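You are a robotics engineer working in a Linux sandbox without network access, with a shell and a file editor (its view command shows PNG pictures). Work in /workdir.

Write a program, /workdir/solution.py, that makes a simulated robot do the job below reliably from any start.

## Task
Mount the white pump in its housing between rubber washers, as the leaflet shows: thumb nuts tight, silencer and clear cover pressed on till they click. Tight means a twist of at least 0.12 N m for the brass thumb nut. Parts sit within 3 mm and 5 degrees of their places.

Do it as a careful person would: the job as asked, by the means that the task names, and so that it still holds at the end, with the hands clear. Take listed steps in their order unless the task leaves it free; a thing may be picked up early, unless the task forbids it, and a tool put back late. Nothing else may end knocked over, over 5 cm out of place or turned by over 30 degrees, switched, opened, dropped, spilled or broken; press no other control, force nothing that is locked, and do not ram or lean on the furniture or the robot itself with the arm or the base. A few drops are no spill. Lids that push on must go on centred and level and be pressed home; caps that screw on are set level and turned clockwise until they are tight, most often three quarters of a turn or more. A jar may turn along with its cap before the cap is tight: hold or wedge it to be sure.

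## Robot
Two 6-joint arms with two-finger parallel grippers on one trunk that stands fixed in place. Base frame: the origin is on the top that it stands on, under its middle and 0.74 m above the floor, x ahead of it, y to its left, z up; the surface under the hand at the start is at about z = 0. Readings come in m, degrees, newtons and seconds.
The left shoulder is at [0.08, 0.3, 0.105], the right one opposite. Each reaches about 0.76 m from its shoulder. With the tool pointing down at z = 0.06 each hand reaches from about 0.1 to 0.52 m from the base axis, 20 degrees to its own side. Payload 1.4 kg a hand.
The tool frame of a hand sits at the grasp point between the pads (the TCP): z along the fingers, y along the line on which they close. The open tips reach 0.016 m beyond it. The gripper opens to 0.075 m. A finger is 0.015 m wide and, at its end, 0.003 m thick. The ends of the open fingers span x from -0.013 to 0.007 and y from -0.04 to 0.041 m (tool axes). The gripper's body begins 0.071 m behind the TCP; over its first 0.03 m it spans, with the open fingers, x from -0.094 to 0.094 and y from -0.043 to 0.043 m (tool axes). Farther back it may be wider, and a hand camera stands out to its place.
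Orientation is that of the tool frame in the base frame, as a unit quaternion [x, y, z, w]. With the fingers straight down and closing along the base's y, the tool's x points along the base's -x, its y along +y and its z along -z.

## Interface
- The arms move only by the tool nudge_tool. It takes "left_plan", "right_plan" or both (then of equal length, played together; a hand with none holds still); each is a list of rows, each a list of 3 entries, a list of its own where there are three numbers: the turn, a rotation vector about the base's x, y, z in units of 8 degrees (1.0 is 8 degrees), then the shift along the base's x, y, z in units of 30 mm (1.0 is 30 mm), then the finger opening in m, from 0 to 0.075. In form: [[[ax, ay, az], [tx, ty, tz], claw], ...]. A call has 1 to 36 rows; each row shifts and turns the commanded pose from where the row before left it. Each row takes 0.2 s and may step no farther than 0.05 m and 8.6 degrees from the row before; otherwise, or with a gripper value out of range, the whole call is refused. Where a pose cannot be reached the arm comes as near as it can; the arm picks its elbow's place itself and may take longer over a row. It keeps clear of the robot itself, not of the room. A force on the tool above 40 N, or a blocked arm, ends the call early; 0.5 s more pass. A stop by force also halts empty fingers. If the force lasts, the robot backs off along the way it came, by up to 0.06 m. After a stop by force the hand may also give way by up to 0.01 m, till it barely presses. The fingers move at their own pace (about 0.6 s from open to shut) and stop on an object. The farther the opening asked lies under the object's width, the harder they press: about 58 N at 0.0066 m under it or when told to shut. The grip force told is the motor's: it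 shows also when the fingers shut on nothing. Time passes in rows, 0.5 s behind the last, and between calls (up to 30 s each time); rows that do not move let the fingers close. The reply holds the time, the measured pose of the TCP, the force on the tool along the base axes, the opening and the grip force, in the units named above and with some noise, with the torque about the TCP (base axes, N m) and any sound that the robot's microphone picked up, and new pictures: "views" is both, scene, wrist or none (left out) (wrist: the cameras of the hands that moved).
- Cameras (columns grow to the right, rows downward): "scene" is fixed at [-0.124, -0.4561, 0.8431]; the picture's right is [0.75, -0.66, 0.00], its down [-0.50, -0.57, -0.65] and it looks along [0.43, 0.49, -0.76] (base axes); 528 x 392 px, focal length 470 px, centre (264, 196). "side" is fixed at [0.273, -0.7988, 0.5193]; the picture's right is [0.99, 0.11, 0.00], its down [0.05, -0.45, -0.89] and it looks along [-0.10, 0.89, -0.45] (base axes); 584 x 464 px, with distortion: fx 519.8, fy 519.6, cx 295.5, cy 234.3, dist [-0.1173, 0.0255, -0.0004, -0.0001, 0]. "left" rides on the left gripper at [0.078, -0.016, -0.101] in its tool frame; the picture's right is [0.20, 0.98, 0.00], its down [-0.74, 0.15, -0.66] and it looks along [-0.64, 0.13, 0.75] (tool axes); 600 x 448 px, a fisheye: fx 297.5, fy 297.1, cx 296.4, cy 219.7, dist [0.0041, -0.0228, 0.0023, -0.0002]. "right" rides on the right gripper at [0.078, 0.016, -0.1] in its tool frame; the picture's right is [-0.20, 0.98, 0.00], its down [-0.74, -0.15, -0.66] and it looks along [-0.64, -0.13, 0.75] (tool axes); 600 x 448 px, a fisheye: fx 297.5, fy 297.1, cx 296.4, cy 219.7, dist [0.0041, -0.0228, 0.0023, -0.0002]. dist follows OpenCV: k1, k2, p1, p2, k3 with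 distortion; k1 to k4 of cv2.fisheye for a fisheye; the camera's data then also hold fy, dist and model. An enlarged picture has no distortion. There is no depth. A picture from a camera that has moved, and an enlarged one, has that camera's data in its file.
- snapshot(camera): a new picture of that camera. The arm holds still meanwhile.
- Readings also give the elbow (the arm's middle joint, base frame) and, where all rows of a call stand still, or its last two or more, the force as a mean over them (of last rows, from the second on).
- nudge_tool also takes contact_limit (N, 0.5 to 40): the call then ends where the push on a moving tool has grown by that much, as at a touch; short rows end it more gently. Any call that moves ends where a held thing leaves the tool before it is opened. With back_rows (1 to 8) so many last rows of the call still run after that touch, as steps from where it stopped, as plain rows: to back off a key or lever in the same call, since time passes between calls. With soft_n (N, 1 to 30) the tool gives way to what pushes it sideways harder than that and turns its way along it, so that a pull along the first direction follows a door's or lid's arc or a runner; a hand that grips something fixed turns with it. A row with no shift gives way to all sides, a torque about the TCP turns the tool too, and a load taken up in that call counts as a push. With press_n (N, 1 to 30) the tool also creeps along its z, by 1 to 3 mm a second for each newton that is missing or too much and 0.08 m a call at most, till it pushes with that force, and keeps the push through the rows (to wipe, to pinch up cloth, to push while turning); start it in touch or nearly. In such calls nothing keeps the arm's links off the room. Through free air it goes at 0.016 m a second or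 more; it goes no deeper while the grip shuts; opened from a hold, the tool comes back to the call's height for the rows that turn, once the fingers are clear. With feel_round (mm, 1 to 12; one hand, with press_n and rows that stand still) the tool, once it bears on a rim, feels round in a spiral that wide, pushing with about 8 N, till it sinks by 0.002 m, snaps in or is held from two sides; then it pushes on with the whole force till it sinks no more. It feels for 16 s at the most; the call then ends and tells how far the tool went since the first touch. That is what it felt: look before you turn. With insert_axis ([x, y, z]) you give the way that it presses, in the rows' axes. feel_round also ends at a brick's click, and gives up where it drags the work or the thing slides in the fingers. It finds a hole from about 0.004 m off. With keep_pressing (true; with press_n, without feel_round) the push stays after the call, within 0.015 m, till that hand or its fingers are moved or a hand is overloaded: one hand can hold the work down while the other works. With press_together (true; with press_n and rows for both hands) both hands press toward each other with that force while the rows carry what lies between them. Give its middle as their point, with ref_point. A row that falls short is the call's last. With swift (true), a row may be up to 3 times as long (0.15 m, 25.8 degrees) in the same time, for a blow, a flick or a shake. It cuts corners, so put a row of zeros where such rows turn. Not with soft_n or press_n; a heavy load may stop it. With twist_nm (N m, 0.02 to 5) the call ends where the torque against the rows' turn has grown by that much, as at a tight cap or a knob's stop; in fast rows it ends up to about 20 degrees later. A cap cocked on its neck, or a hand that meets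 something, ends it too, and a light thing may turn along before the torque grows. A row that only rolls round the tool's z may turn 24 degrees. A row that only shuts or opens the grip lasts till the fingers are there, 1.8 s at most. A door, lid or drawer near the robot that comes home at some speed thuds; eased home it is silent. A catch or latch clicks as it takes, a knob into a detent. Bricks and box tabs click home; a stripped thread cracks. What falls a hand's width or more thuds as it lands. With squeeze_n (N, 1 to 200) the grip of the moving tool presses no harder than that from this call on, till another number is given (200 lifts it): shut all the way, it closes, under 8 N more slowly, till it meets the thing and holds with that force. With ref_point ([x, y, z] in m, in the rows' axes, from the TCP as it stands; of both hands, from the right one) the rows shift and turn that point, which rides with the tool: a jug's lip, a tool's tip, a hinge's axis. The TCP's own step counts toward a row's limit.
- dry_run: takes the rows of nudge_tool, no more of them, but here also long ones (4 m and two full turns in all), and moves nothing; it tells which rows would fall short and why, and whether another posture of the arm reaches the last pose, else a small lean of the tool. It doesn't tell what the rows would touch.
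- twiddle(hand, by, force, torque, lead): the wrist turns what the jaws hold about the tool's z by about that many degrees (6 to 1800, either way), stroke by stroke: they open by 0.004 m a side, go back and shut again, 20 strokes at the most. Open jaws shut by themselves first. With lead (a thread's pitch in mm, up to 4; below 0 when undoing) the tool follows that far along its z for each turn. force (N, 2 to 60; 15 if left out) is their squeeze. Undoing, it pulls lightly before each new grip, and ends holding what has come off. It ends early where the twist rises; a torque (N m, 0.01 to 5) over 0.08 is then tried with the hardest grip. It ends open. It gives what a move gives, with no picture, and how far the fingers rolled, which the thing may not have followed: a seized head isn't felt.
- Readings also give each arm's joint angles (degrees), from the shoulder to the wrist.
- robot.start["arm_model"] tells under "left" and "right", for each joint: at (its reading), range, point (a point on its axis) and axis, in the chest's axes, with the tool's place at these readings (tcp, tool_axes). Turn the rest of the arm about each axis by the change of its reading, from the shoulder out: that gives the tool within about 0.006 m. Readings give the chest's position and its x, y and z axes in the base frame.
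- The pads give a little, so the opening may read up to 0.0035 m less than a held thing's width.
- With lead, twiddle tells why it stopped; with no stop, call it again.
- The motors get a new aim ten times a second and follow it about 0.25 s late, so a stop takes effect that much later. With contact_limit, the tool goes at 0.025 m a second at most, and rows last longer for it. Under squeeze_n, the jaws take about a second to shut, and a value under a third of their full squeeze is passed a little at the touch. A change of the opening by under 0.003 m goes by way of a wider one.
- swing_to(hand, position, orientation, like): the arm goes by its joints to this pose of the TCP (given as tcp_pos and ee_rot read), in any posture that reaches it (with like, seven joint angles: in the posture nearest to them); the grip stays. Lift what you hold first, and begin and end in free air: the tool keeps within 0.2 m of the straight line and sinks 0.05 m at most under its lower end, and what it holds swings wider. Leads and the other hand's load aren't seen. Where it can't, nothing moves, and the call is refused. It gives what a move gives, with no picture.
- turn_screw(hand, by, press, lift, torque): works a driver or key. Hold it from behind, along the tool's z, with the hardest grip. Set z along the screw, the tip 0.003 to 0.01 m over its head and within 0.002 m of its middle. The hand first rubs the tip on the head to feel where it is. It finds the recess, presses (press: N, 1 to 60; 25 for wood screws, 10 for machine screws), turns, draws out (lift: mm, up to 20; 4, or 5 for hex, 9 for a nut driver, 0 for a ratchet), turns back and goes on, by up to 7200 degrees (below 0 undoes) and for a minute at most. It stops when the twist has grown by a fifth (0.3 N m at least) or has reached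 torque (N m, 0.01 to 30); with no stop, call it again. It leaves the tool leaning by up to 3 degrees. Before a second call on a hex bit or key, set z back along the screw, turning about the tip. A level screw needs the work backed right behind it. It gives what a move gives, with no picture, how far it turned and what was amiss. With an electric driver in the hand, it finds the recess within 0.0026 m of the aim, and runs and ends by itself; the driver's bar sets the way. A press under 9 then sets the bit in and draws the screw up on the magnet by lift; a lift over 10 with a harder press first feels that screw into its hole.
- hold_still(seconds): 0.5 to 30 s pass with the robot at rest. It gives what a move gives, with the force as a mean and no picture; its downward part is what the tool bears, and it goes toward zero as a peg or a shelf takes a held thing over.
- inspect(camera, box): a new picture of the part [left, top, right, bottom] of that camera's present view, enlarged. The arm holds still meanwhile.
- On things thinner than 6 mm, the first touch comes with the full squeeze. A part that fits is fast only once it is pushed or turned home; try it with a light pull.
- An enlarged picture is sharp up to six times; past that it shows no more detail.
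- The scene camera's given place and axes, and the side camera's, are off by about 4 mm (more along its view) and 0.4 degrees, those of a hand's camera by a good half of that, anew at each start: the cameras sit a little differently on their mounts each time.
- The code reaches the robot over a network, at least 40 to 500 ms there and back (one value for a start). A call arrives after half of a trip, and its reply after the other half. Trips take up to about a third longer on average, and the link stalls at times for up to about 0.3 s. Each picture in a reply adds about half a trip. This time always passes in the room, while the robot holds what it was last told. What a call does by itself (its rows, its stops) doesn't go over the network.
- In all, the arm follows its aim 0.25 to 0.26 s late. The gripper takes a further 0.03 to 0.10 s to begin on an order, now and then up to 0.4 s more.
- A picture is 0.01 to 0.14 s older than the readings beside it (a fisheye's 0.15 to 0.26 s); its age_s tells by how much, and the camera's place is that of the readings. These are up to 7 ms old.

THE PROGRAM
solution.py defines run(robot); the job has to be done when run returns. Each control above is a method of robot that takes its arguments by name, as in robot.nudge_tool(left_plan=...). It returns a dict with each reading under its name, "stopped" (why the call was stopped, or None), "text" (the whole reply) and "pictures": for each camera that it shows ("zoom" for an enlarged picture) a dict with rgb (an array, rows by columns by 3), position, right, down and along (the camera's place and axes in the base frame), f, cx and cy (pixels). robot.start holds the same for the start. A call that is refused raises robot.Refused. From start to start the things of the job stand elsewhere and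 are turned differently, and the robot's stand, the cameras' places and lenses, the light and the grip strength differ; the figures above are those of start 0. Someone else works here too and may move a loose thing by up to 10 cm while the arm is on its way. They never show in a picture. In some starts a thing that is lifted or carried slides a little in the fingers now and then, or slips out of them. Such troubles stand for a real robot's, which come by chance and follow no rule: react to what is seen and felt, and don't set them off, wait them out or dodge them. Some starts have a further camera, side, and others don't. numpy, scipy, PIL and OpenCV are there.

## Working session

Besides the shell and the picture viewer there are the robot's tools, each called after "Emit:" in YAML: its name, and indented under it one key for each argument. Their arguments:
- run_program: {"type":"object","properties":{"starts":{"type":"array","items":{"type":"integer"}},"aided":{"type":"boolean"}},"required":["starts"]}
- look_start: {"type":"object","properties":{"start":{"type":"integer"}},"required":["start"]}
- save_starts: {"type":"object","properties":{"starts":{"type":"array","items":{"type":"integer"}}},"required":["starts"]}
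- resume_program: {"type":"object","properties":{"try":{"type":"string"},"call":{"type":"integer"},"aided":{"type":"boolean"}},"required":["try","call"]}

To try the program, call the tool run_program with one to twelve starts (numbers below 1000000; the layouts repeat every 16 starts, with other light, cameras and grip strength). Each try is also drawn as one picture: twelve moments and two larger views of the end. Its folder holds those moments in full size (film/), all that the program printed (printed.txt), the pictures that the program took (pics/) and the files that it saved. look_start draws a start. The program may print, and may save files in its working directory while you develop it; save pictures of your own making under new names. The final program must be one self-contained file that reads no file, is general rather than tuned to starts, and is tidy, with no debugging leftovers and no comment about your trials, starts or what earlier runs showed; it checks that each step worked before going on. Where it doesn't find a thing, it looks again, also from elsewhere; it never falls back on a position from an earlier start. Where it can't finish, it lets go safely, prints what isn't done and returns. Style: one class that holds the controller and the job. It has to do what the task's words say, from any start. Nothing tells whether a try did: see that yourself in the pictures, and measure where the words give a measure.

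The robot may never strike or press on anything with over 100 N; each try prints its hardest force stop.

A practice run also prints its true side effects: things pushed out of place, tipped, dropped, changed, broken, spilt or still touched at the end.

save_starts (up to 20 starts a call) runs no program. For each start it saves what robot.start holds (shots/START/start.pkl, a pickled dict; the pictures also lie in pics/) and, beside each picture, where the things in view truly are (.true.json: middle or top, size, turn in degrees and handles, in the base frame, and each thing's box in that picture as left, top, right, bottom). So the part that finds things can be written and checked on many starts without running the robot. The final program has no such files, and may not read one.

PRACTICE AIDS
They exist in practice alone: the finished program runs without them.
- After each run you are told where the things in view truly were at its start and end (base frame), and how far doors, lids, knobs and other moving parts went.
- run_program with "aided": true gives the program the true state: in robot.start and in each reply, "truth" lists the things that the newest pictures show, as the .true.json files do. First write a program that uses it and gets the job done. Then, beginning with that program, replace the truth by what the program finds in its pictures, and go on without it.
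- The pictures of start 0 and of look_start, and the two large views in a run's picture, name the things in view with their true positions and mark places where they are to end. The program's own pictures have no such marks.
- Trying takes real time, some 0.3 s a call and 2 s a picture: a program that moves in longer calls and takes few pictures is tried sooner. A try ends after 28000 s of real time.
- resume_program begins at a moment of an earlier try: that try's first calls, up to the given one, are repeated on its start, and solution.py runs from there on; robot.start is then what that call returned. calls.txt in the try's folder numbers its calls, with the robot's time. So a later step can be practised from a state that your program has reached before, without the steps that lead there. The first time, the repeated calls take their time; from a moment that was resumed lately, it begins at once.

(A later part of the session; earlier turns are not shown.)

```bash
cd /workdir && cat src/d_find.py src/e_arm.py
```

```text
# ---------------------------------------------------------------- finding things by their colour
MAP_PITCH = 2 * MM
TABLE = np.stack(np.meshgrid(np.arange(0.02, 0.7, MAP_PITCH), np.arange(-0.7, 0.5, MAP_PITCH), 0.0), -1)[:, :, 0]
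PATCHES = TABLE[40:-35:10, 35:-55:10].reshape(-1, 3)

# The spot that gives a thing away (for the cover, its knob): the colour feature that marks it, its least contrast,
# and in mm its height, its radius, the distance at which it has ended and that at which the bare table shows.
SPOTS = {"nut": ("warm", 0.2, 7, 9, 19, 19), "silencer": ("cold", 0.35, 8, 9, 19, 25),
         "washer": ("black", 0.4, 12, 9, 19, 19), "cover": ("black", 0.3, 65, 13, 27, 100),
         "pump": ("grey", 0.4, 10, 17, 64, 64), "housing": ("black", 0.5, 25, 65, 150, 150)}


def in_sight(lens, free, camera, points, cylinders, steepness):
    """Which points a camera sees from near the vertical, clear of some cylinders, and their pixels."""
    eye, local = camera[:3, 3], carry(inv(camera), points)
    spots, length, drop = pixels(lens, local), norm(local, axis=1), eye[2] - points[:, 2]
    seen = (sample(free, spots) > 0.9) & (drop > length * np.cos(steepness)) & (local[:, 2] > 0.5 * length)
    behind = eye + (points - eye) * eye[2] / drop[:, None]
    seen[seen] = unhidden(eye, edge_rows(behind[seen], UP, UP), cylinders)[:, 10] > 0
    return seen, spots


def colour_features(colours, seen):
    """Features of colours, each measured against the table's own colour."""
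    logs = np.log(colours + 6.0)
    warm, light = logs[..., 0] - logs[..., 2], logs.mean(-1)
    tone, dark = np.median(warm[seen]), np.median(light[seen]) - light
    return {"warm": np.minimum(warm - tone, 0.7), "cold": tone - warm,
            "black": np.maximum(dark, 0) * (abs(warm - tone / 2) < 0.5),
            "grey": np.clip((tone - warm) / 0.2, 0, 1) * np.clip((1.3 - dark) / 0.4, 0, 1)}


def spot_means(feature, seen, radius):
    """A feature's mean over a round spot at each place; not a number where too little of the spot is seen."""
    share, total = (cv2.GaussianBlur(values.astype(np.float32), (0, 0), 0.45 * radius / MAP_PITCH)
                    for values in (seen, feature * seen))
    return total / np.where(share > 0.5, share, np.nan)


def around(values, distance):
    """For each place, a map's values at twelve places around it."""
    ways = np.rint(distance / MAP_PITCH * heading(np.radians(np.arange(0, 360, 30)))[:, :2]).astype(int)
    return np.array([np.roll(values, way, (0, 1)) for way in ways])


def likely_places(picture, free, camera, cylinders, kind):
    """The places on the table, best first, where a picture's colours suggest a thing of a kind."""
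    feature, least, *sizes = SPOTS[kind]
    height, radius, ended, bare = MM * np.array(sizes)
    seen, spots = in_sight(picture, free, camera, TABLE.reshape(-1, 3) + height * UP, cylinders, 62 * DEG)
    seen, colours = seen.reshape(TABLE.shape[:2]), sample(picture["rgb"], spots).reshape(TABLE.shape)
    if not seen.any():
        return []
    features = colour_features(colours, seen)
    spot, grey = spot_means(features[feature], seen, radius), around(spot_means(features["grey"], seen, radius), bare)
    others = np.sort(np.nan_to_num(around(spot, ended), nan=-9), axis=0)
    contrast = spot - others[-2]
    on_table = (others[-5] > -9) & ((grey > 0.45).sum(0) <= 0.6 * (grey <= 0.45).sum(0)) & (TABLE[..., 0] < 0.62)
    strong = (contrast > least) & on_table
    return TABLE[strong][peaks(TABLE[strong], contrast[strong], 8, ended)]


# ---------------------------------------------------------------- the robot
OUT_OF_REACH = "out of reach"
TRAVEL_HEIGHT = 0.135
GEAR_PLAY = 0.12 * DEG
JOINT_MARGINS = np.radians([[2, 2, 42, 1.2, 5, 2], [2, 2, 2, 1.2, 5, 2]])
STROKE, NUT_SQUEEZE, NUT_TWIST = 115 * DEG, 45, 0.17
PINCH = MM * np.array([0.0, 0.0, 11.6])
TILTS = (0, 2, 4, 7, 10, 14, 18, 24, 30, -8, -16, -24, -32)
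POLE = [(0, 0, 0.055, 0, 0.06), (0, 0, 0.025, 0, 1)]
FIXTURES = POLE + [(0.06, y, 0.04, 0, 0.17) for y in (-0.3, 0.3)]

# What the filter learns of an arm: per joint an offset, a sag, a gain and a gear play; then an offset of the tool,
# and a last small error that holds only near the posture in which it was seen.
ARM_ERRORS = np.r_[np.radians([2, 2, 2, 2, 2, 2]), np.radians([0, 3, 3, 3, 1, 0]), np.full(6, 0.006),
                   np.radians([0.08, 0.02, 0.02, 0.04, 0.04, 0.04]), np.full(3, 0.8 * MM), np.full(3, 0.3 * DEG),
                   np.full(3, 1.0 * MM), np.full(3, 0.35 * DEG)]
USUAL_ERRORS = np.r_[np.zeros(6), np.radians([0, 2, 1, 0, 0, 0]), np.zeros(6), GEAR_PLAY, np.zeros(17)]


class Setback(Exception):
    """A step went wrong and may be begun again."""


class Blocked(Setback):
    """The hand has met something."""


class Unfinished(Exception):
    """The job cannot be carried on."""


class PumpJob:
    """The controller of both arms and the steps of the job."""

    def __init__(self, robot):
        self.robot = robot
        self.errors = np.r_[np.zeros(3), USUAL_ERRORS, USUAL_ERRORS]
        self.doubt = np.diag(np.r_[0.03, 0.03, 0.1, ARM_ERRORS, ARM_ERRORS] ** 2)
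        self.arms = [self.make_arm(robot.start, hand, i) for i, hand in enumerate(("right", "left"))]
        self.loose, self.ignored, self.mounted, self.vacated, self.tried = [], [], [], [], []
        self.sought, self.brought, self.clicked = np.array([0.3, 0, 0]), None, False
        self.note(robot.start)

    # ------------------------------------------------------------ readings and the arms' true poses
    @staticmethod
    def told_pose(reply, hand):
        return frame(reply[hand + "_tcp_pos"], Rotation.from_quat(reply[hand + "_ee_rot"]).as_matrix())

    def make_arm(self, start, hand, index):
        model, lens = start["arm_model"][hand], start["pictures"][hand]
        chest = frame(start["chest position"], np.transpose(start["chest axes"]))
        used = norm(model["axis"], axis=1) > 0.5
        axes = np.array(model["axis"])[used] @ chest[:3, :3].T
        rest = np.radians(model["at"])[used]
        mount = inv(self.told_pose(start, hand)) @ camera_pose(lens)
        return SimpleNamespace(
            hand=hand, side=2 * index - 1, used=used, rest=rest, limits=np.radians(model["range"])[used].T,
            axes=axes / norm(axes, axis=1, keepdims=True), points=carry(chest, model["point"])[used],
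            rest_pose=chest @ frame(model["tcp"], Rotation.from_matrix(np.transpose(model["tool_axes"])).as_matrix()),
            states=3 + len(ARM_ERRORS) * index + np.arange(len(ARM_ERRORS)), joints=rest, seen_at=rest,
            slack=np.zeros(6), strain=STILL, lens=lens, told_mount=mount, mount=mount, opening=0.075, held=None,
            parked=False, able=True)

    def note(self, reply):
        """Takes in the readings of a reply."""
        for arm in self.arms:
            arm.width = reply[arm.hand + "_grip_width"]
            joints = np.radians(reply[arm.hand + "_joint angles"])[arm.used]
            self.note_pose(arm, self.told_pose(reply, arm.hand), joints)
        self.clicked |= any(sound in str(reply.get("heard")) for sound in ("snap", "click"))
        return reply

    @staticmethod
    def note_pose(arm, told, joints):
        for _ in range(2):
            pose, jacobian = forward(arm, joints)
            joints = joints + np.linalg.lstsq(jacobian, step_between(pose, told), rcond=1e-3)[0]
        arm.slack, arm.joints = np.clip(arm.slack + (joints - arm.joints) / GEAR_PLAY, -1, 1), joints

    @staticmethod
    def joint_errors(arm, joints, jacobian):
        """The matrix that takes an arm's first 24 error states to the errors of its joints."""
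        return np.hstack([np.diag(cause) for cause in (np.ones(6), -jacobian[2], joints - arm.rest, -arm.slack)])

    @staticmethod
    def nearness(arm, joints):
        return np.exp(-(norm((joints - arm.seen_at) * [1, 1, 1, 1, 1, 0.5]) / 0.6) ** 2)

    def true_pose(self, arm, joints):
        errors = self.errors[arm.states]
        jacobian = forward(arm, joints)[1]
        pose = forward(arm, joints + self.joint_errors(arm, joints, jacobian) @ errors[:24])[0]
        return nudged(pose @ nudged(np.eye(4), errors[24:30]), errors[30:] * self.nearness(arm, joints)), jacobian

    def pose(self, arm):
        return self.true_pose(arm, arm.joints)[0]

    def housing(self):
        return upright([*self.errors[:2], 0], self.errors[2])

    def solve(self, arm, goal, joints=None):
        """Joints that bring the tool to the goal, and what is left over; at a joint's limit the tool leans."""
        if joints is None:
            joints = arm.rest.copy()
            joints[0] += arm.axes[0, 2] * bearing(goal[:3, 3] - arm.points[0])
        low, high = arm.limits + JOINT_MARGINS * [[1], [-1]]
        weights = np.array([1, 1, 1, 0.03, 0.03, 0.03])
        for _ in range(25):
            pose, jacobian = self.true_pose(arm, joints)
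            miss = step_between(pose, goal)
            slopes, free = weights[:, None] * jacobian, np.ones(6, bool)
            normal, pull = slopes.T @ slopes, slopes.T @ (weights * miss)
            for _ in range(4):
                change = np.linalg.solve(normal * np.outer(free, free) + 1e-6 * np.eye(6), pull * free)
                urge = np.where(free, change, pull - normal @ change)
                free, before = ~((joints <= low) & (urge < 0) | (joints >= high) & (urge > 0)), free
                if (free == before).all():
                    break
            joints = np.clip(joints + change / max(1, 2 * abs(change).max()), low, high)
            if abs(change).max() < 1e-4:
                break
        return joints, miss

    def shortfall(self, arm, goal):
        """How far a pose is out of reach; it is within reach where this is less than 1."""
        miss = self.solve(arm, goal)[1]
        return max(norm(miss[:3]) / (0.5 * MM), norm(miss[3:]) / (0.2 * DEG))

    # ------------------------------------------------------------ moving
    @staticmethod
    def plan(arm, steps, openings=None):
        return {arm.hand + "_plan": [[list(step[3:] / (8 * DEG)), list(step[:3] / 0.03), float(opening)]
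                                     for step, opening in zip(steps, openings or [arm.opening] * len(steps))]}

    def play(self, arm, steps, openings=None, **options):
        """Plays steps of the command and makes sure that a held part is still there; tells why they were cut short."""
        arm.parked = False
        reply = self.note(self.robot.nudge_tool(**self.plan(arm, steps, openings), **options))
        for number in set(re.findall(r"joint ([1-6]) at its end", reply["text"])):
            arm.limits[:, int(number) - 1] += 2 * DEG * np.array([1, -1])
        if reply["stopped"] and arm.held:
            self.note(self.robot.hold_still(seconds=1))
        if arm.held and not self.holds(arm, arm.held.kind):
            kind, arm.held, self.sought = arm.held.kind, None, self.pose(arm)[:3, 3]
            raise Setback(f"the {kind} slipped out of the fingers")
        return reply["stopped"] or OUT_OF_REACH * (OUT_OF_REACH in reply["text"])

    @staticmethod
    def holds(arm, kind):
        return -4.5 * MM < arm.width - PARTS[kind].width < 1.5 * MM

    def steps_along(self, arm, path, pace, turn_pace=8 * DEG):
        """Steps of the command that lead the joints along a path, ahead by what the gears' play will take."""
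        poses, slack = [forward(arm, arm.joints)[0]], arm.slack
        gears = self.errors[arm.states[18:24]].clip(0, 0.3 * DEG)
        for before, joints in zip([arm.joints] + path, path):
            slack = np.clip(slack + 2 * (joints - before) / GEAR_PLAY, -1, 1)
            poses.append(forward(arm, joints + gears * (slack - arm.slack))[0])
        steps = []
        for step in map(step_between, poses, poses[1:]):
            count = int(np.ceil(max(norm(step[:3]) / pace, norm(step[3:]) / turn_pace, 1e-6)))
            steps += [step / count] * count
        return steps

    def drive(self, arm, path, pace=0.03):
        """Leads the joints along a path; tells whether all of it was within reach."""
        steps = self.steps_along(arm, path, pace) + [STILL]
        for first in range(0, len(steps), 36):
            stopped = self.play(arm, steps[first:first + 36])
            if stopped == OUT_OF_REACH:
                return False
            if stopped:
                raise Blocked(stopped)
        return True

    def straight(self, arm, joints, goal):
        """The path of joints that takes the tool straight to a true pose."""
        start, path = self.true_pose(arm, joints)[0], []
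        step = step_between(start, goal)
        count = int(np.ceil(max(norm(step[:3]) / 0.025, norm(step[3:]) / (7 * DEG), 1e-6)))
        for share in np.arange(1, count + 1) / count:
            joints = self.solve(arm, nudged(start, share * step), joints)[0]
            path.append(joints)
        return path

    def line(self, arm, goal, pace):
        return self.drive(arm, self.straight(arm, arm.joints, goal), pace)

    def lift(self, arm, height):
        goal = raised(self.pose(arm), height)
        return any(self.line(arm, goal, 0.01) for _ in range(3))

    def settle(self, arm, goal, within=MM):
        """Moves to a pose in free air and corrects, ever more gently, until the readings agree with it."""
        for gain in (1, 0.7, 0.6):
            self.line(arm, nudged(self.pose(arm), gain * step_between(self.pose(arm), goal)), 0.015)
            miss = step_between(self.pose(arm), goal)
            if norm(miss[:3] * [1, 1, 0.45]) < within and norm(miss[3:]) < 1.2 * DEG:
                break

    def route(self, arm, goal):
        """The path up to a safe height, across by the joints, and straight down to the goal."""
        height = TRAVEL_HEIGHT + (PARTS[arm.held.kind].tips if arm.held else 0)
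        path, start = [arm.joints], self.pose(arm)
        if start[2, 3] < height - 0.01:
            path += self.straight(arm, arm.joints, at_height(start, height))
            path.append(path[-1])
        end = self.solve(arm, raised(goal, max(0, height - goal[2, 3])))[0]
        count = int(np.ceil(max(abs(end - path[-1]) / np.radians([4, 4, 4, 6, 6, 7])) + 1e-6))
        for joints in np.linspace(path[-1], end, count + 1)[1:]:
            pose = self.true_pose(arm, joints)[0]
            path.append(self.solve(arm, raised(pose, max(0, height - pose[2, 3])), joints)[0])
        if goal[2, 3] < height:
            path += [path[-1]] + self.straight(arm, path[-1], goal)
        return path[1:]

    def meets_robot(self, arm, goal):
        """Asks whether the arm would meet the robot itself on its way to a pose."""
        path = self.route(arm, goal)
        poses = [forward(arm, joints)[0] for joints in [arm.joints] + path[::-1][::1 + len(path) // 12][::-1]]
        steps = list(map(step_between, poses, poses[1:]))
        return "would meet" in self.robot.dry_run(**self.plan(arm, steps))["text"]

    def go(self, arm, goal):
        """Follows the route to a pose, planning it anew where the arm falls short."""
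        for _ in range(4):
            path = self.route(arm, goal)
            if self.drive(arm, path) or abs(arm.joints - path[-1]).max() < 3 * DEG:
                return
        raise Setback(f"the {arm.hand} arm is blocked")

    def park(self, arm):
        yaw = 30 * DEG * arm.side
        place = arm.points[0] * [1, 1, 0] + 0.25 * heading(yaw) + 0.17 * UP
        self.go(arm, frame(place, tool_axes(yaw, 10 * DEG)))
        arm.parked = True

    def travel(self, arm, goal):
        """Goes to a pose once the other arm is out of the way."""
        for other in self.arms:
            if other is not arm and not other.parked:
                self.park(other)
        self.go(arm, goal)

    def visit(self, arm, pose):
        """Takes a hand's camera to a pose that it can do without; tells whether it has got there."""
        try:
            if pose is not None:
                self.travel(arm, pose)
            return pose is not None
        except Setback as setback:
            print(f"a view is left out: {setback}")
            return False

    def set_opening(self, arm, opening, rows=3, **options):
        arm.opening = opening
        self.play(arm, [STILL] * rows, **options)
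```

```bash
cd /workdir && cat src/f_see.py src/g_find.py src/h_pick.py
```

```text
    # ------------------------------------------------------------ seeing
    def camera(self, arm):
        return self.pose(arm) @ arm.mount

    def zoom(self, arm, point, radius):
        """An enlarged picture, by the hand's camera, of a ball about a point."""
        centre = carry(inv(self.camera(arm)), point)
        flat = centre[:2] / max(centre[2], 0.03)
        half = radius / max(centre[2], 0.03) * np.sqrt(1 + flat @ flat)
        corners = pixels(arm.lens, np.array([[*(flat + half * np.array([u, v])), 1] for u in (-1, 1) for v in (-1, 1)]))
        size = np.array(arm.lens["rgb"].shape[1::-1])
        low = np.clip([corners[:2, 0].max(), corners[::2, 1].max()], 0, size - 60)
        high = np.clip([corners[2:, 0].min(), corners[1::2, 1].min()], low + 60, size)
        picture = self.robot.inspect(camera=arm.hand, box=[int(edge) for edge in (*low, *high)])["pictures"]["zoom"]
        self.note_pose(arm, camera_pose(picture) @ inv(arm.told_mount), arm.joints)
        return picture

    @staticmethod
    def in_the_way(arm, with_load=True):
        """What hides the scene from the hand's camera, as convex pieces in the camera's frame."""
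        hulls = gripper_hulls(arm.width)
        if arm.held and with_load:
            hulls += hulls_of(arm.held.kind, arm.held.pose)[arm.held.kind == "cover":]
        return [carry(inv(arm.mount), hull) for hull in hulls]

    def snapshot(self, arm):
        return self.robot.snapshot(camera=arm.hand)["pictures"][arm.hand]

    def calibrate_camera(self, arm):
        """Finds how the camera sits on the hand from its pictures of the open fingers."""
        outline, tool = partial(finger_outline, opening=arm.width), inv(arm.told_mount)
        shifts = shift_grid(9 * MM, 0.5 * MM)
        shift = shifts[scan_outline(edge_view(arm.lens, blur=2), outline, tool, shifts).argmax()]
        step = np.r_[tool[:3, :3].T @ shift, 0, 0, 0]
        for picture in (arm.lens, self.zoom(arm, self.pose(arm)[:3, 3], 0.062)):
            fit = fit_outline(edge_view(picture), outline, lambda step: tool @ nudged(np.eye(4), step),
                              spread(3 * MM, 0.3 * DEG), step, (4, 3, 2, 2, 1.5, 1, 1))
            step = fit.step
        if fit.score < 0.5:
            self.park(arm)
            arm.lens = self.snapshot(arm)
            raise Setback("the fingers are not recognised")
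        arm.mount = inv(tool @ nudged(np.eye(4), step))

    def housing_slopes(self, arm):
        """Lets the filter's local error fade with the way gone, and tells how its states move the tool against
        the housing."""
        local, keep = arm.states[30:], self.nearness(arm, arm.joints)
        self.errors[local] *= keep
        self.doubt[local] *= keep
        self.doubt[:, local] *= keep
        self.doubt[local, local] += (1.1 - keep ** 2) * ARM_ERRORS[30:] ** 2
        arm.seen_at = arm.joints
        pose, jacobian = self.true_pose(arm, arm.joints)
        slopes = np.zeros((6, len(self.errors)))
        slopes[:, arm.states] = np.hstack([jacobian @ self.joint_errors(arm, arm.joints, jacobian),
                                           np.kron(np.eye(2), pose[:3, :3]), np.eye(6)])
        slopes[:2, :2] = -np.eye(2)
        slopes[:, 2] = -np.r_[np.cross(UP, pose[:3, 3] - self.housing()[:3, 3]), UP]
        return slopes

    def fit_housing(self, arm, picture):
        """Corrects the filter by a picture of the housing; tells whether the housing was recognised."""
        outline = partial(housing_outline, bulk=[piece for thing in self.mounted for piece in bulk_of(thing)])
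        view, slopes = edge_view(picture, self.in_the_way(arm)), self.housing_slopes(arm)
        pose, housing, prior = self.pose(arm), self.housing(), slopes @ self.doubt @ slopes.T

        def pose_of(step):
            return inv(nudged(pose, step) @ arm.mount) @ housing

        fit = fit_outline(view, outline, pose_of, 4 * prior, widths=(6, 4, 3, 2, 1.5, 1, 1))
        if fit.score < 0.45 or np.trace(prior[:3, :3]) > (8 * MM) ** 2:
            blurred, shifts = edge_view(picture, self.in_the_way(arm), 3), shift_grid(0.045, 1.5 * MM)
            scores = scan_outline(blurred, outline, pose_of(np.zeros(6)), shifts @ (pose @ arm.mount)[:3, :3])
            fits = [fit_outline(view, outline, pose_of, 4 * prior + spread(3 * MM, DEG), np.r_[-shift, 0, 0, 0],
                                FROM_AFAR) for shift in shifts[peaks(shifts, scores, 5, 6 * MM)]]
            fit = max(fits + [fit], key=lambda fit: fit.score)
        if fit.score < 0.4:
            return False
        gain = self.doubt @ slopes.T @ inv(prior)
        self.errors += gain @ fit.step
        self.doubt -= gain @ (prior - inv(inv(prior) + fit.information)) @ gain.T
        self.errors[arm.states[30:]] += step_between(
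            self.pose(arm), self.housing() @ inv(housing) @ nudged(pose, fit.step))
        return True

    def fit_part(self, arm, picture, kind, starts, prior, search=0.0):
        """Fits a part near one of some poses in the world, after a search so far around them. Returns its pose and
        its score, which is zero where the colour is not the part's."""
        shape, camera, blockers = PARTS[kind], self.camera(arm), self.in_the_way(arm, with_load=False)
        if search:
            starts = search_outline(edge_view(picture, blockers, 2.5), shape.outline, camera, starts, search)
        pose, score = best_fit(edge_view(picture, blockers), shape.outline, camera, starts, prior, FROM_AFAR[3:])
        rim = 0.35 * shape.width * heading(np.arange(0, 6.2, 0.2))
        inside = np.vstack([rim + height * UP for height in (shape.tips, 0.85 * shape.height)])
        logs = log_colours(picture, carry(inv(camera) @ pose, inside))
        warmth, glare = logs[:, 0] - logs[:, 2], logs.mean(1) > GLARE
        return pose, score * (np.mean((shape.tint[0] < warmth) & (warmth < shape.tint[1]) | glare) > 0.55)

    def look_at_housing(self, arm):
        """Corrects the filter by a new picture of the housing, and returns the picture."""
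        picture = self.zoom(arm, 0.7 * carry(self.housing(), 0.05 * UP) + 0.3 * self.pose(arm)[:3, 3], 0.085)
        if not self.fit_housing(arm, picture):
            raise Setback("the housing is not recognised")
        return picture

    def viewpoint(self, arm, point, yaw, distance):
        """The least tilted pose within reach from which the hand's camera has a point in its free field."""
        sight = arm.mount[:3, 3] + distance * np.array([-np.sin(20 * DEG), 0, np.cos(20 * DEG)])
        for tilt in np.radians(np.arange(0, 56, 8)):
            axes = tool_axes(yaw, tilt)
            pose = frame(point - axes @ sight, axes)
            pose[2, 3] = max(pose[2, 3], TRAVEL_HEIGHT + 0.01)
            if self.shortfall(arm, pose) < 1:
                return pose
        return None

    def calibrate_arm(self, arm):
        """Looks at the housing from several sides; an arm that cannot make it out is not used."""
        seen = 0
        for swing, distance in ((0, 0.26), (45, 0.22), (-45, 0.22), (0, 0.34)):
            middle = self.housing()[:3, 3] + 0.04 * UP
            if self.visit(arm, self.viewpoint(arm, middle, bearing(middle - arm.points[0]) + swing * DEG, distance)):
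                seen += self.fit_housing(arm, self.zoom(arm, middle, 0.11 if seen else 0.14))
        arm.able = seen >= 2

    # ------------------------------------------------------------ searching
    def lookouts(self, arm):
        """Poses from which the hand's camera looks down on the table, each with the patches that it shows."""
        free = free_field(arm.lens, self.in_the_way(arm), 30)
        for reach, way, swing in product((0.17, 0.24, 0.31, 0.37), range(-80, 81, 20), range(-90, 91, 45)):
            place = arm.points[0] * [1, 1, 0] + reach * heading(way * DEG) + 0.16 * UP
            if place[0] < 0.41 and norm(place[:2]) > 0.17:
                pose = self.true_pose(arm, self.solve(arm, frame(place, tool_axes((way + swing) * DEG, 0)))[0])[0]
                yield arm, pose, in_sight(arm.lens, free, pose @ arm.mount, PATCHES, FIXTURES, 48 * DEG)[0]

    def search(self, look):
        """Takes the hands' cameras over the table, outward from where a thing was last sought, until look(arm) says
        that it is enough."""
        worth = (0.12 + norm(PATCHES - self.sought * [1, 1, 0], axis=1)) ** -3
        views = [view for arm in self.arms if arm.able for view in self.lookouts(arm)]
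        for _ in range(24):
            arm, pose, seen = views.pop(np.argmax([worth @ seen / (1 + arm.parked) for arm, _, seen in views]))
            worth[seen] *= 0.15
            arm.opening = 0.075
            if self.visit(arm, pose) and look(arm):
                return True
        return False

    def look_for_housing(self, arm):
        picture, camera, blockers = self.snapshot(arm), self.camera(arm), self.in_the_way(arm)
        for place in likely_places(picture, free_field(picture, blockers, 6), camera, FIXTURES, "housing"):
            close = self.zoom(arm, place + 0.03 * UP, 0.15)
            starts = [upright(place, yaw) for yaw in np.radians(np.arange(0, 90, 5))]
            starts = search_outline(edge_view(close, blockers, 3), housing_outline, camera, starts, 0.06)
            starts = [start @ upright(0, quarter * np.pi / 2) for start in starts for quarter in range(4)]
            pose, score = best_fit(edge_view(close, blockers), housing_outline, camera, starts,
                                   spread(0.02, 5 * DEG), FROM_AFAR)
            if score > 0.55:
                self.errors[:3], self.sought = (*pose[:2, 3], bearing(pose[:3, 0])), pose[:3, 3]
                return True
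        return False

    def known(self, kind):
        return [thing for thing in self.loose if thing.kind == kind]

    def lacking(self, kind):
        """How many parts of a kind are neither mounted nor found."""
        return sum(seat.kind == kind for seat in SEATS[len(self.mounted):]) - len(self.known(kind))

    def look_for_parts(self, arm):
        """Adds the parts that the hand's camera shows to the loose ones; tells whether all are found now."""
        picture = self.snapshot(arm)
        free, middle = free_field(picture, self.in_the_way(arm), 6), self.housing()[:2, 3]
        for kind in filter(self.lacking, PARTS):
            taken = self.obstacles() + FIXTURES + [(*middle, 0.07, 0, 0.06)]
            taken = [(x, y, radius + 3 * MM, bottom, top) for x, y, radius, bottom, top in taken]
            for place in likely_places(picture, free, self.camera(arm), taken, kind):
                thing = loose_part(kind, upright(place + (kind == "washer") * 4 * MM * UP), upset=bool(self.vacated))
                if self.lacking(kind) and self.is_new(thing) and self.measure(arm, thing, 0.012) and self.is_new(thing):
                    self.loose.append(thing)
        return not any(map(self.lacking, PARTS))

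    def is_new(self, thing):
        return all(gap(thing.pose, other.pose) > 0.015 for other in self.loose + self.ignored)

    def measure(self, arm, thing, search):
        """Measures a loose part's pose anew; tells whether it is there. A pose that is not upright must fit better."""
        picture = self.zoom(arm, middle_of(thing.kind, thing.pose), 1.2 * PARTS[thing.kind].radius + search + 4 * MM)
        wide, fits = search > 5 * MM, []
        for starts, lean in possible_poses(thing) if wide else [([thing.pose], DEG)]:
            prior = spread([2 * MM, 2 * MM, 3 * MM if wide else MM], [lean, lean, 3 * DEG])
            pose, score = self.fit_part(arm, picture, thing.kind, starts, prior, search)
            handicap = 0.1 * (wide and (lean > DEG or lean_of(pose) > LEANING))
            fits.append((score - handicap, score - 2 * handicap > 0.4, pose))
        _, found, pose = max(fits, key=lambda fit: fit[0])
        if found:
            thing.pose = pose
        return found

    # ------------------------------------------------------------ picking up
    def obstacles(self, besides=None):
        """Cylinders about the housing and all known parts but one."""
        fixed = [(0, 0, 65 * MM, 0, BOSS_TOP)] + STUD_BULK + [piece for seat in self.mounted for piece in bulk_of(seat)]
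        fixed += [(x * MM, y * MM, 26 * MM, 0, 6 * MM) for x, y in product((-60, -20, 20, 60), repeat=2)]
        return ([(*carry(self.housing(), [x, y, 0])[:2], *rest) for x, y, *rest in fixed] + POLE
                + [piece for thing in self.loose if thing is not besides for piece in bulk_of(thing)])

    @staticmethod
    def grip_pose(thing, yaw, tilt):
        """The tool's pose for a grip; a part that leans or lies on its side is taken across its axis."""
        if lean_of(thing.pose) > LEANING:
            yaw += wrapped(bearing(thing.pose[:3, 2]) - yaw, np.pi)
        axes = tool_axes(yaw, tilt)
        height = PARTS[thing.kind].tips + FINGER_TIP - PINCH[2] + 5 * MM * abs(np.sin(tilt))
        return frame(ground_of(thing.kind, thing.pose) + height * UP - axes @ PINCH, axes)

    def clear_height(self):
        """The height that a part's foot must keep over the housing."""
        return max([STUD_TOP] + [seat.pose[2, 3] + PARTS[seat.kind].height for seat in self.mounted])

    def seat_turn(self, arm, hold, seat):
        """How a part, held so, is best turned about its seat's axis to be mounted: a cost, and the angle."""
        entry = self.housing() @ at_height(seat.pose, self.clear_height() + 9 * MM)
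        straight = bearing(entry[:3, 3] - arm.points[0]) - bearing(-(entry @ inv(hold))[:3, 0])
        turns = np.radians([0, 120, 240]) if seat.kind == "pump" else straight + np.radians(np.arange(-105, 106, 15))
        shortfalls = {}
        for angle in sorted(turns, key=lambda angle: abs(wrapped(angle - straight))):
            shortfalls[angle] = self.shortfall(arm, entry @ upright(0, angle) @ inv(hold))
            if shortfalls[angle] < 1:
                return abs(wrapped(angle - straight)) / DEG / 15, angle
        return np.inf, min(shortfalls, key=shortfalls.get)

    def grip_choices(self, thing):
        """Hands, yaws and tilts, each with a cost that grows with the stretch, with the tilt at which the part
        stands upright in the hand, and near grips that were tried here before."""
        choices, tried = [], [grip for grip in self.tried if gap(grip, thing.pose) < 0.025]
        for arm, swing, tilt in product(self.arms, range(-105, 106, 15), np.radians(TILTS)):
            offset = (thing.pose[:3, 3] - arm.points[0])[:2]
            yaw = bearing(offset) + swing * DEG
            grip = self.grip_pose(thing, yaw, tilt)
            cost = 10 * norm(offset) + abs(swing) / 15 + abs(righting_tilt(inv(grip) @ thing.pose)) / DEG
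            cost += sum(15 * (grip[:3, 1] @ other[:3, 1]) ** 2 * (grip[:3, 2] @ other[:3, 2]) ** 16 for other in tried)
            if arm.able and norm(offset) < 0.65:
                choices.append((cost, arm, yaw, tilt))
        return sorted(choices, key=lambda choice: choice[0])

    def plan_grip(self, thing):
        """The hand, yaw and tilt that best suit both the pick and the mounting, and whether the hand has room."""
        seat = next(seat for seat in SEATS[len(self.mounted):] if seat.kind == thing.kind)
        obstacles, points = self.obstacles(thing), gripper_points(PARTS[thing.kind].opening)
        rim = edge_rows(thing.pose[:3, 3] + PARTS[thing.kind].width / 2 * heading(np.arange(6.0)), UP, UP)
        least, best, at_seat = np.inf, None, {}
        for cost, arm, yaw, tilt in self.grip_choices(thing):
            if cost >= least:
                break
            grip = self.grip_pose(thing, yaw, tilt)
            hold, lifts = inv(grip) @ thing.pose, [raised(grip, lift) for lift in (0, 0.02, 0.04)]
            room = min(clearance(carry(pose, points), obstacles) for pose in lifts)
            shown = np.mean([unhidden(carry(pose, arm.mount[:3, 3]), rim.copy(), obstacles)[:, 10] for pose in lifts])
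            cost += 2 * max(0, 8 - room / MM) + 200 * (room < 2 * MM) + 20 * (1 - shown)
            key = (arm.hand, round(righting_tilt(hold) / DEG), yaw if thing.kind == "pump" else 0)
            if cost + at_seat.get(key, 0) < least and self.shortfall(arm, raised(grip, 5 * MM)) < 1:
                if key not in at_seat:
                    at_seat[key] = self.seat_turn(arm, hold, seat)[0] if can_stand(hold) else 0
                if cost + at_seat[key] < least and not self.too_close(arm, grip):
                    least, best = cost + at_seat[key], (arm, yaw, tilt, room >= 2 * MM)
        if best is None:
            self.forget(thing)
            self.ignored.append(thing)
            raise Setback(f"no hand can take this {thing.kind} to its place")
        return best

    def too_close(self, arm, grip):
        """Whether a grip near the arm's own foot, or one a little nearer still, would meet the robot."""
        inward = (arm.points[0] - grip[:3, 3]) * [1, 1, 0]
        return norm(inward) < 0.23 and self.meets_robot(arm, frame(6 * MM * inward / norm(inward)) @ grip)

    def forget(self, thing):
        self.loose = [other for other in self.loose if gap(other.pose, thing.pose) > 0.012]

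    def take(self, kind):
        """Goes for a part of a kind, or first for a neighbour that leaves the hand no room. Where the hand meets
        something, the other parts are looked for anew."""
        if any(map(self.lacking, PARTS)):
            self.search(self.look_for_parts)
        if not self.known(kind):
            raise Unfinished(f"no {kind} is found within reach")
        thing = min(self.known(kind), key=lambda thing: gap(thing.pose, self.housing()) + thing.upset
                    + sum(gap(grip, thing.pose) < 0.025 for grip in self.tried))
        arm, yaw, tilt, free = self.plan_grip(thing)
        near = [other for other in self.loose if 0 < gap(other.pose, thing.pose) < PARTS[other.kind].radius + 0.06]
        if near and not free:
            thing = min(near, key=lambda other: gap(other.pose, thing.pose) - 2 * PARTS[other.kind].radius)
            arm, yaw, tilt, _ = self.plan_grip(thing)
        grip, self.sought = partial(self.grip_pose, thing, yaw, tilt), thing.pose[:3, 3]
        try:
            if self.approach(arm, thing, grip):
                self.pick(arm, thing)
        except Blocked:
            self.loose = [other for other in self.loose if other is thing]
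            raise

    def fetch(self, kind):
        """Returns an arm that holds a part of a kind. One that has fallen over is taken with the hand tilted one
        way and set down with the hand tilted the other way, until it stands."""
        for _ in range(16):
            arm = next((arm for arm in self.arms if arm.held), None)
            if arm is None:
                self.take(kind)
            elif arm.held.kind == kind and can_stand(arm.held.pose):
                return arm
            else:
                self.put_down(arm)
        raise Setback(f"the {kind} does not come to stand")

    def approach(self, arm, thing, grip):
        """Steers the open fingers about a part, measuring it anew on the way down. Gives up, and tells so, where
        the part leans otherwise than the grip was planned for."""
        shape, planned = PARTS[thing.kind], thing.pose[:3, 2]
        top = 2 * (middle_of(thing.kind, thing.pose) - ground_of(thing.kind, thing.pose))[2] - shape.tips
        arm.opening = shape.opening
        self.tried.append(grip())
        self.travel(arm, raised(grip(), top + 0.025))
        if not self.measure(arm, thing, 0.02):
            self.forget(thing)
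            raise Setback(f"the {thing.kind} is not where it was")
        if planned @ thing.pose[:3, 2] < np.cos(LEANING):
            self.tried.pop()
            return False
        self.close_in(arm, raised(grip(), top + 4 * MM), 2 * MM)
        self.measure(arm, thing, 3 * MM)
        self.close_in(arm, grip(), MM)
        return True

    def close_in(self, arm, goal, within):
        self.settle(arm, goal, within)
        if np.hypot(gap(self.pose(arm), goal), 0.8 * max(0, self.pose(arm)[2, 3] - goal[2, 3])) > 3 * within:
            raise Blocked("the fingers do not get about the part")

    def pick(self, arm, thing):
        """Grips the part between the fingers, lifts it and measures how it sits in the hand."""
        shape, thing.upset = PARTS[thing.kind], True
        self.set_opening(arm, 0.0, 5, squeeze_n=shape.squeeze)
        if not self.holds(arm, thing.kind) or arm.width > shape.width:
            self.set_opening(arm, shape.opening)
            raise Setback(f"the fingers have not closed on the {thing.kind} alone")
        arm.held = SimpleNamespace(kind=thing.kind, pose=inv(self.pose(arm)) @ thing.pose)
        arm.held.pose[1, 3] -= carry(arm.held.pose, UP * shape.tips)[1]
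        self.forget(thing)
        self.vacated.append(thing.pose[:3, 3])
        self.lift(arm, 0.03)
        picture = self.zoom(arm, middle_of(thing.kind, self.pose(arm) @ arm.held.pose), 1.2 * shape.radius + 7 * MM)
        if not self.fit_held(arm, picture, spread([0.8 * MM, 0.5 * MM, 0.6 * MM], [0.7 * DEG, 1.5 * DEG, 2 * DEG])):
            self.put_down(arm)
            raise Setback(f"the {thing.kind} is not recognised in the hand")

    def fit_held(self, arm, picture, prior):
        """Measures how the part sits in the hand, given the prior in the tool's frame; tells whether it is seen."""
        tool = self.pose(arm)
        axes = np.kron(np.eye(2), tool[:3, :3])
        (pose, score), (slid, slid_score) = (
            self.fit_part(arm, picture, arm.held.kind, [tool @ arm.held.pose], axes @ doubt @ axes.T, search)
            for doubt, search in ((prior, 0), (spread([3 * MM, 0.5 * MM, 3 * MM], [DEG, 8 * DEG, 3 * DEG]), 5 * MM)))
        if slid_score > score + 0.1:
            pose, score = slid, slid_score
        if score > 0.3:
            arm.held.pose = inv(tool) @ pose
        return score > 0.3
```

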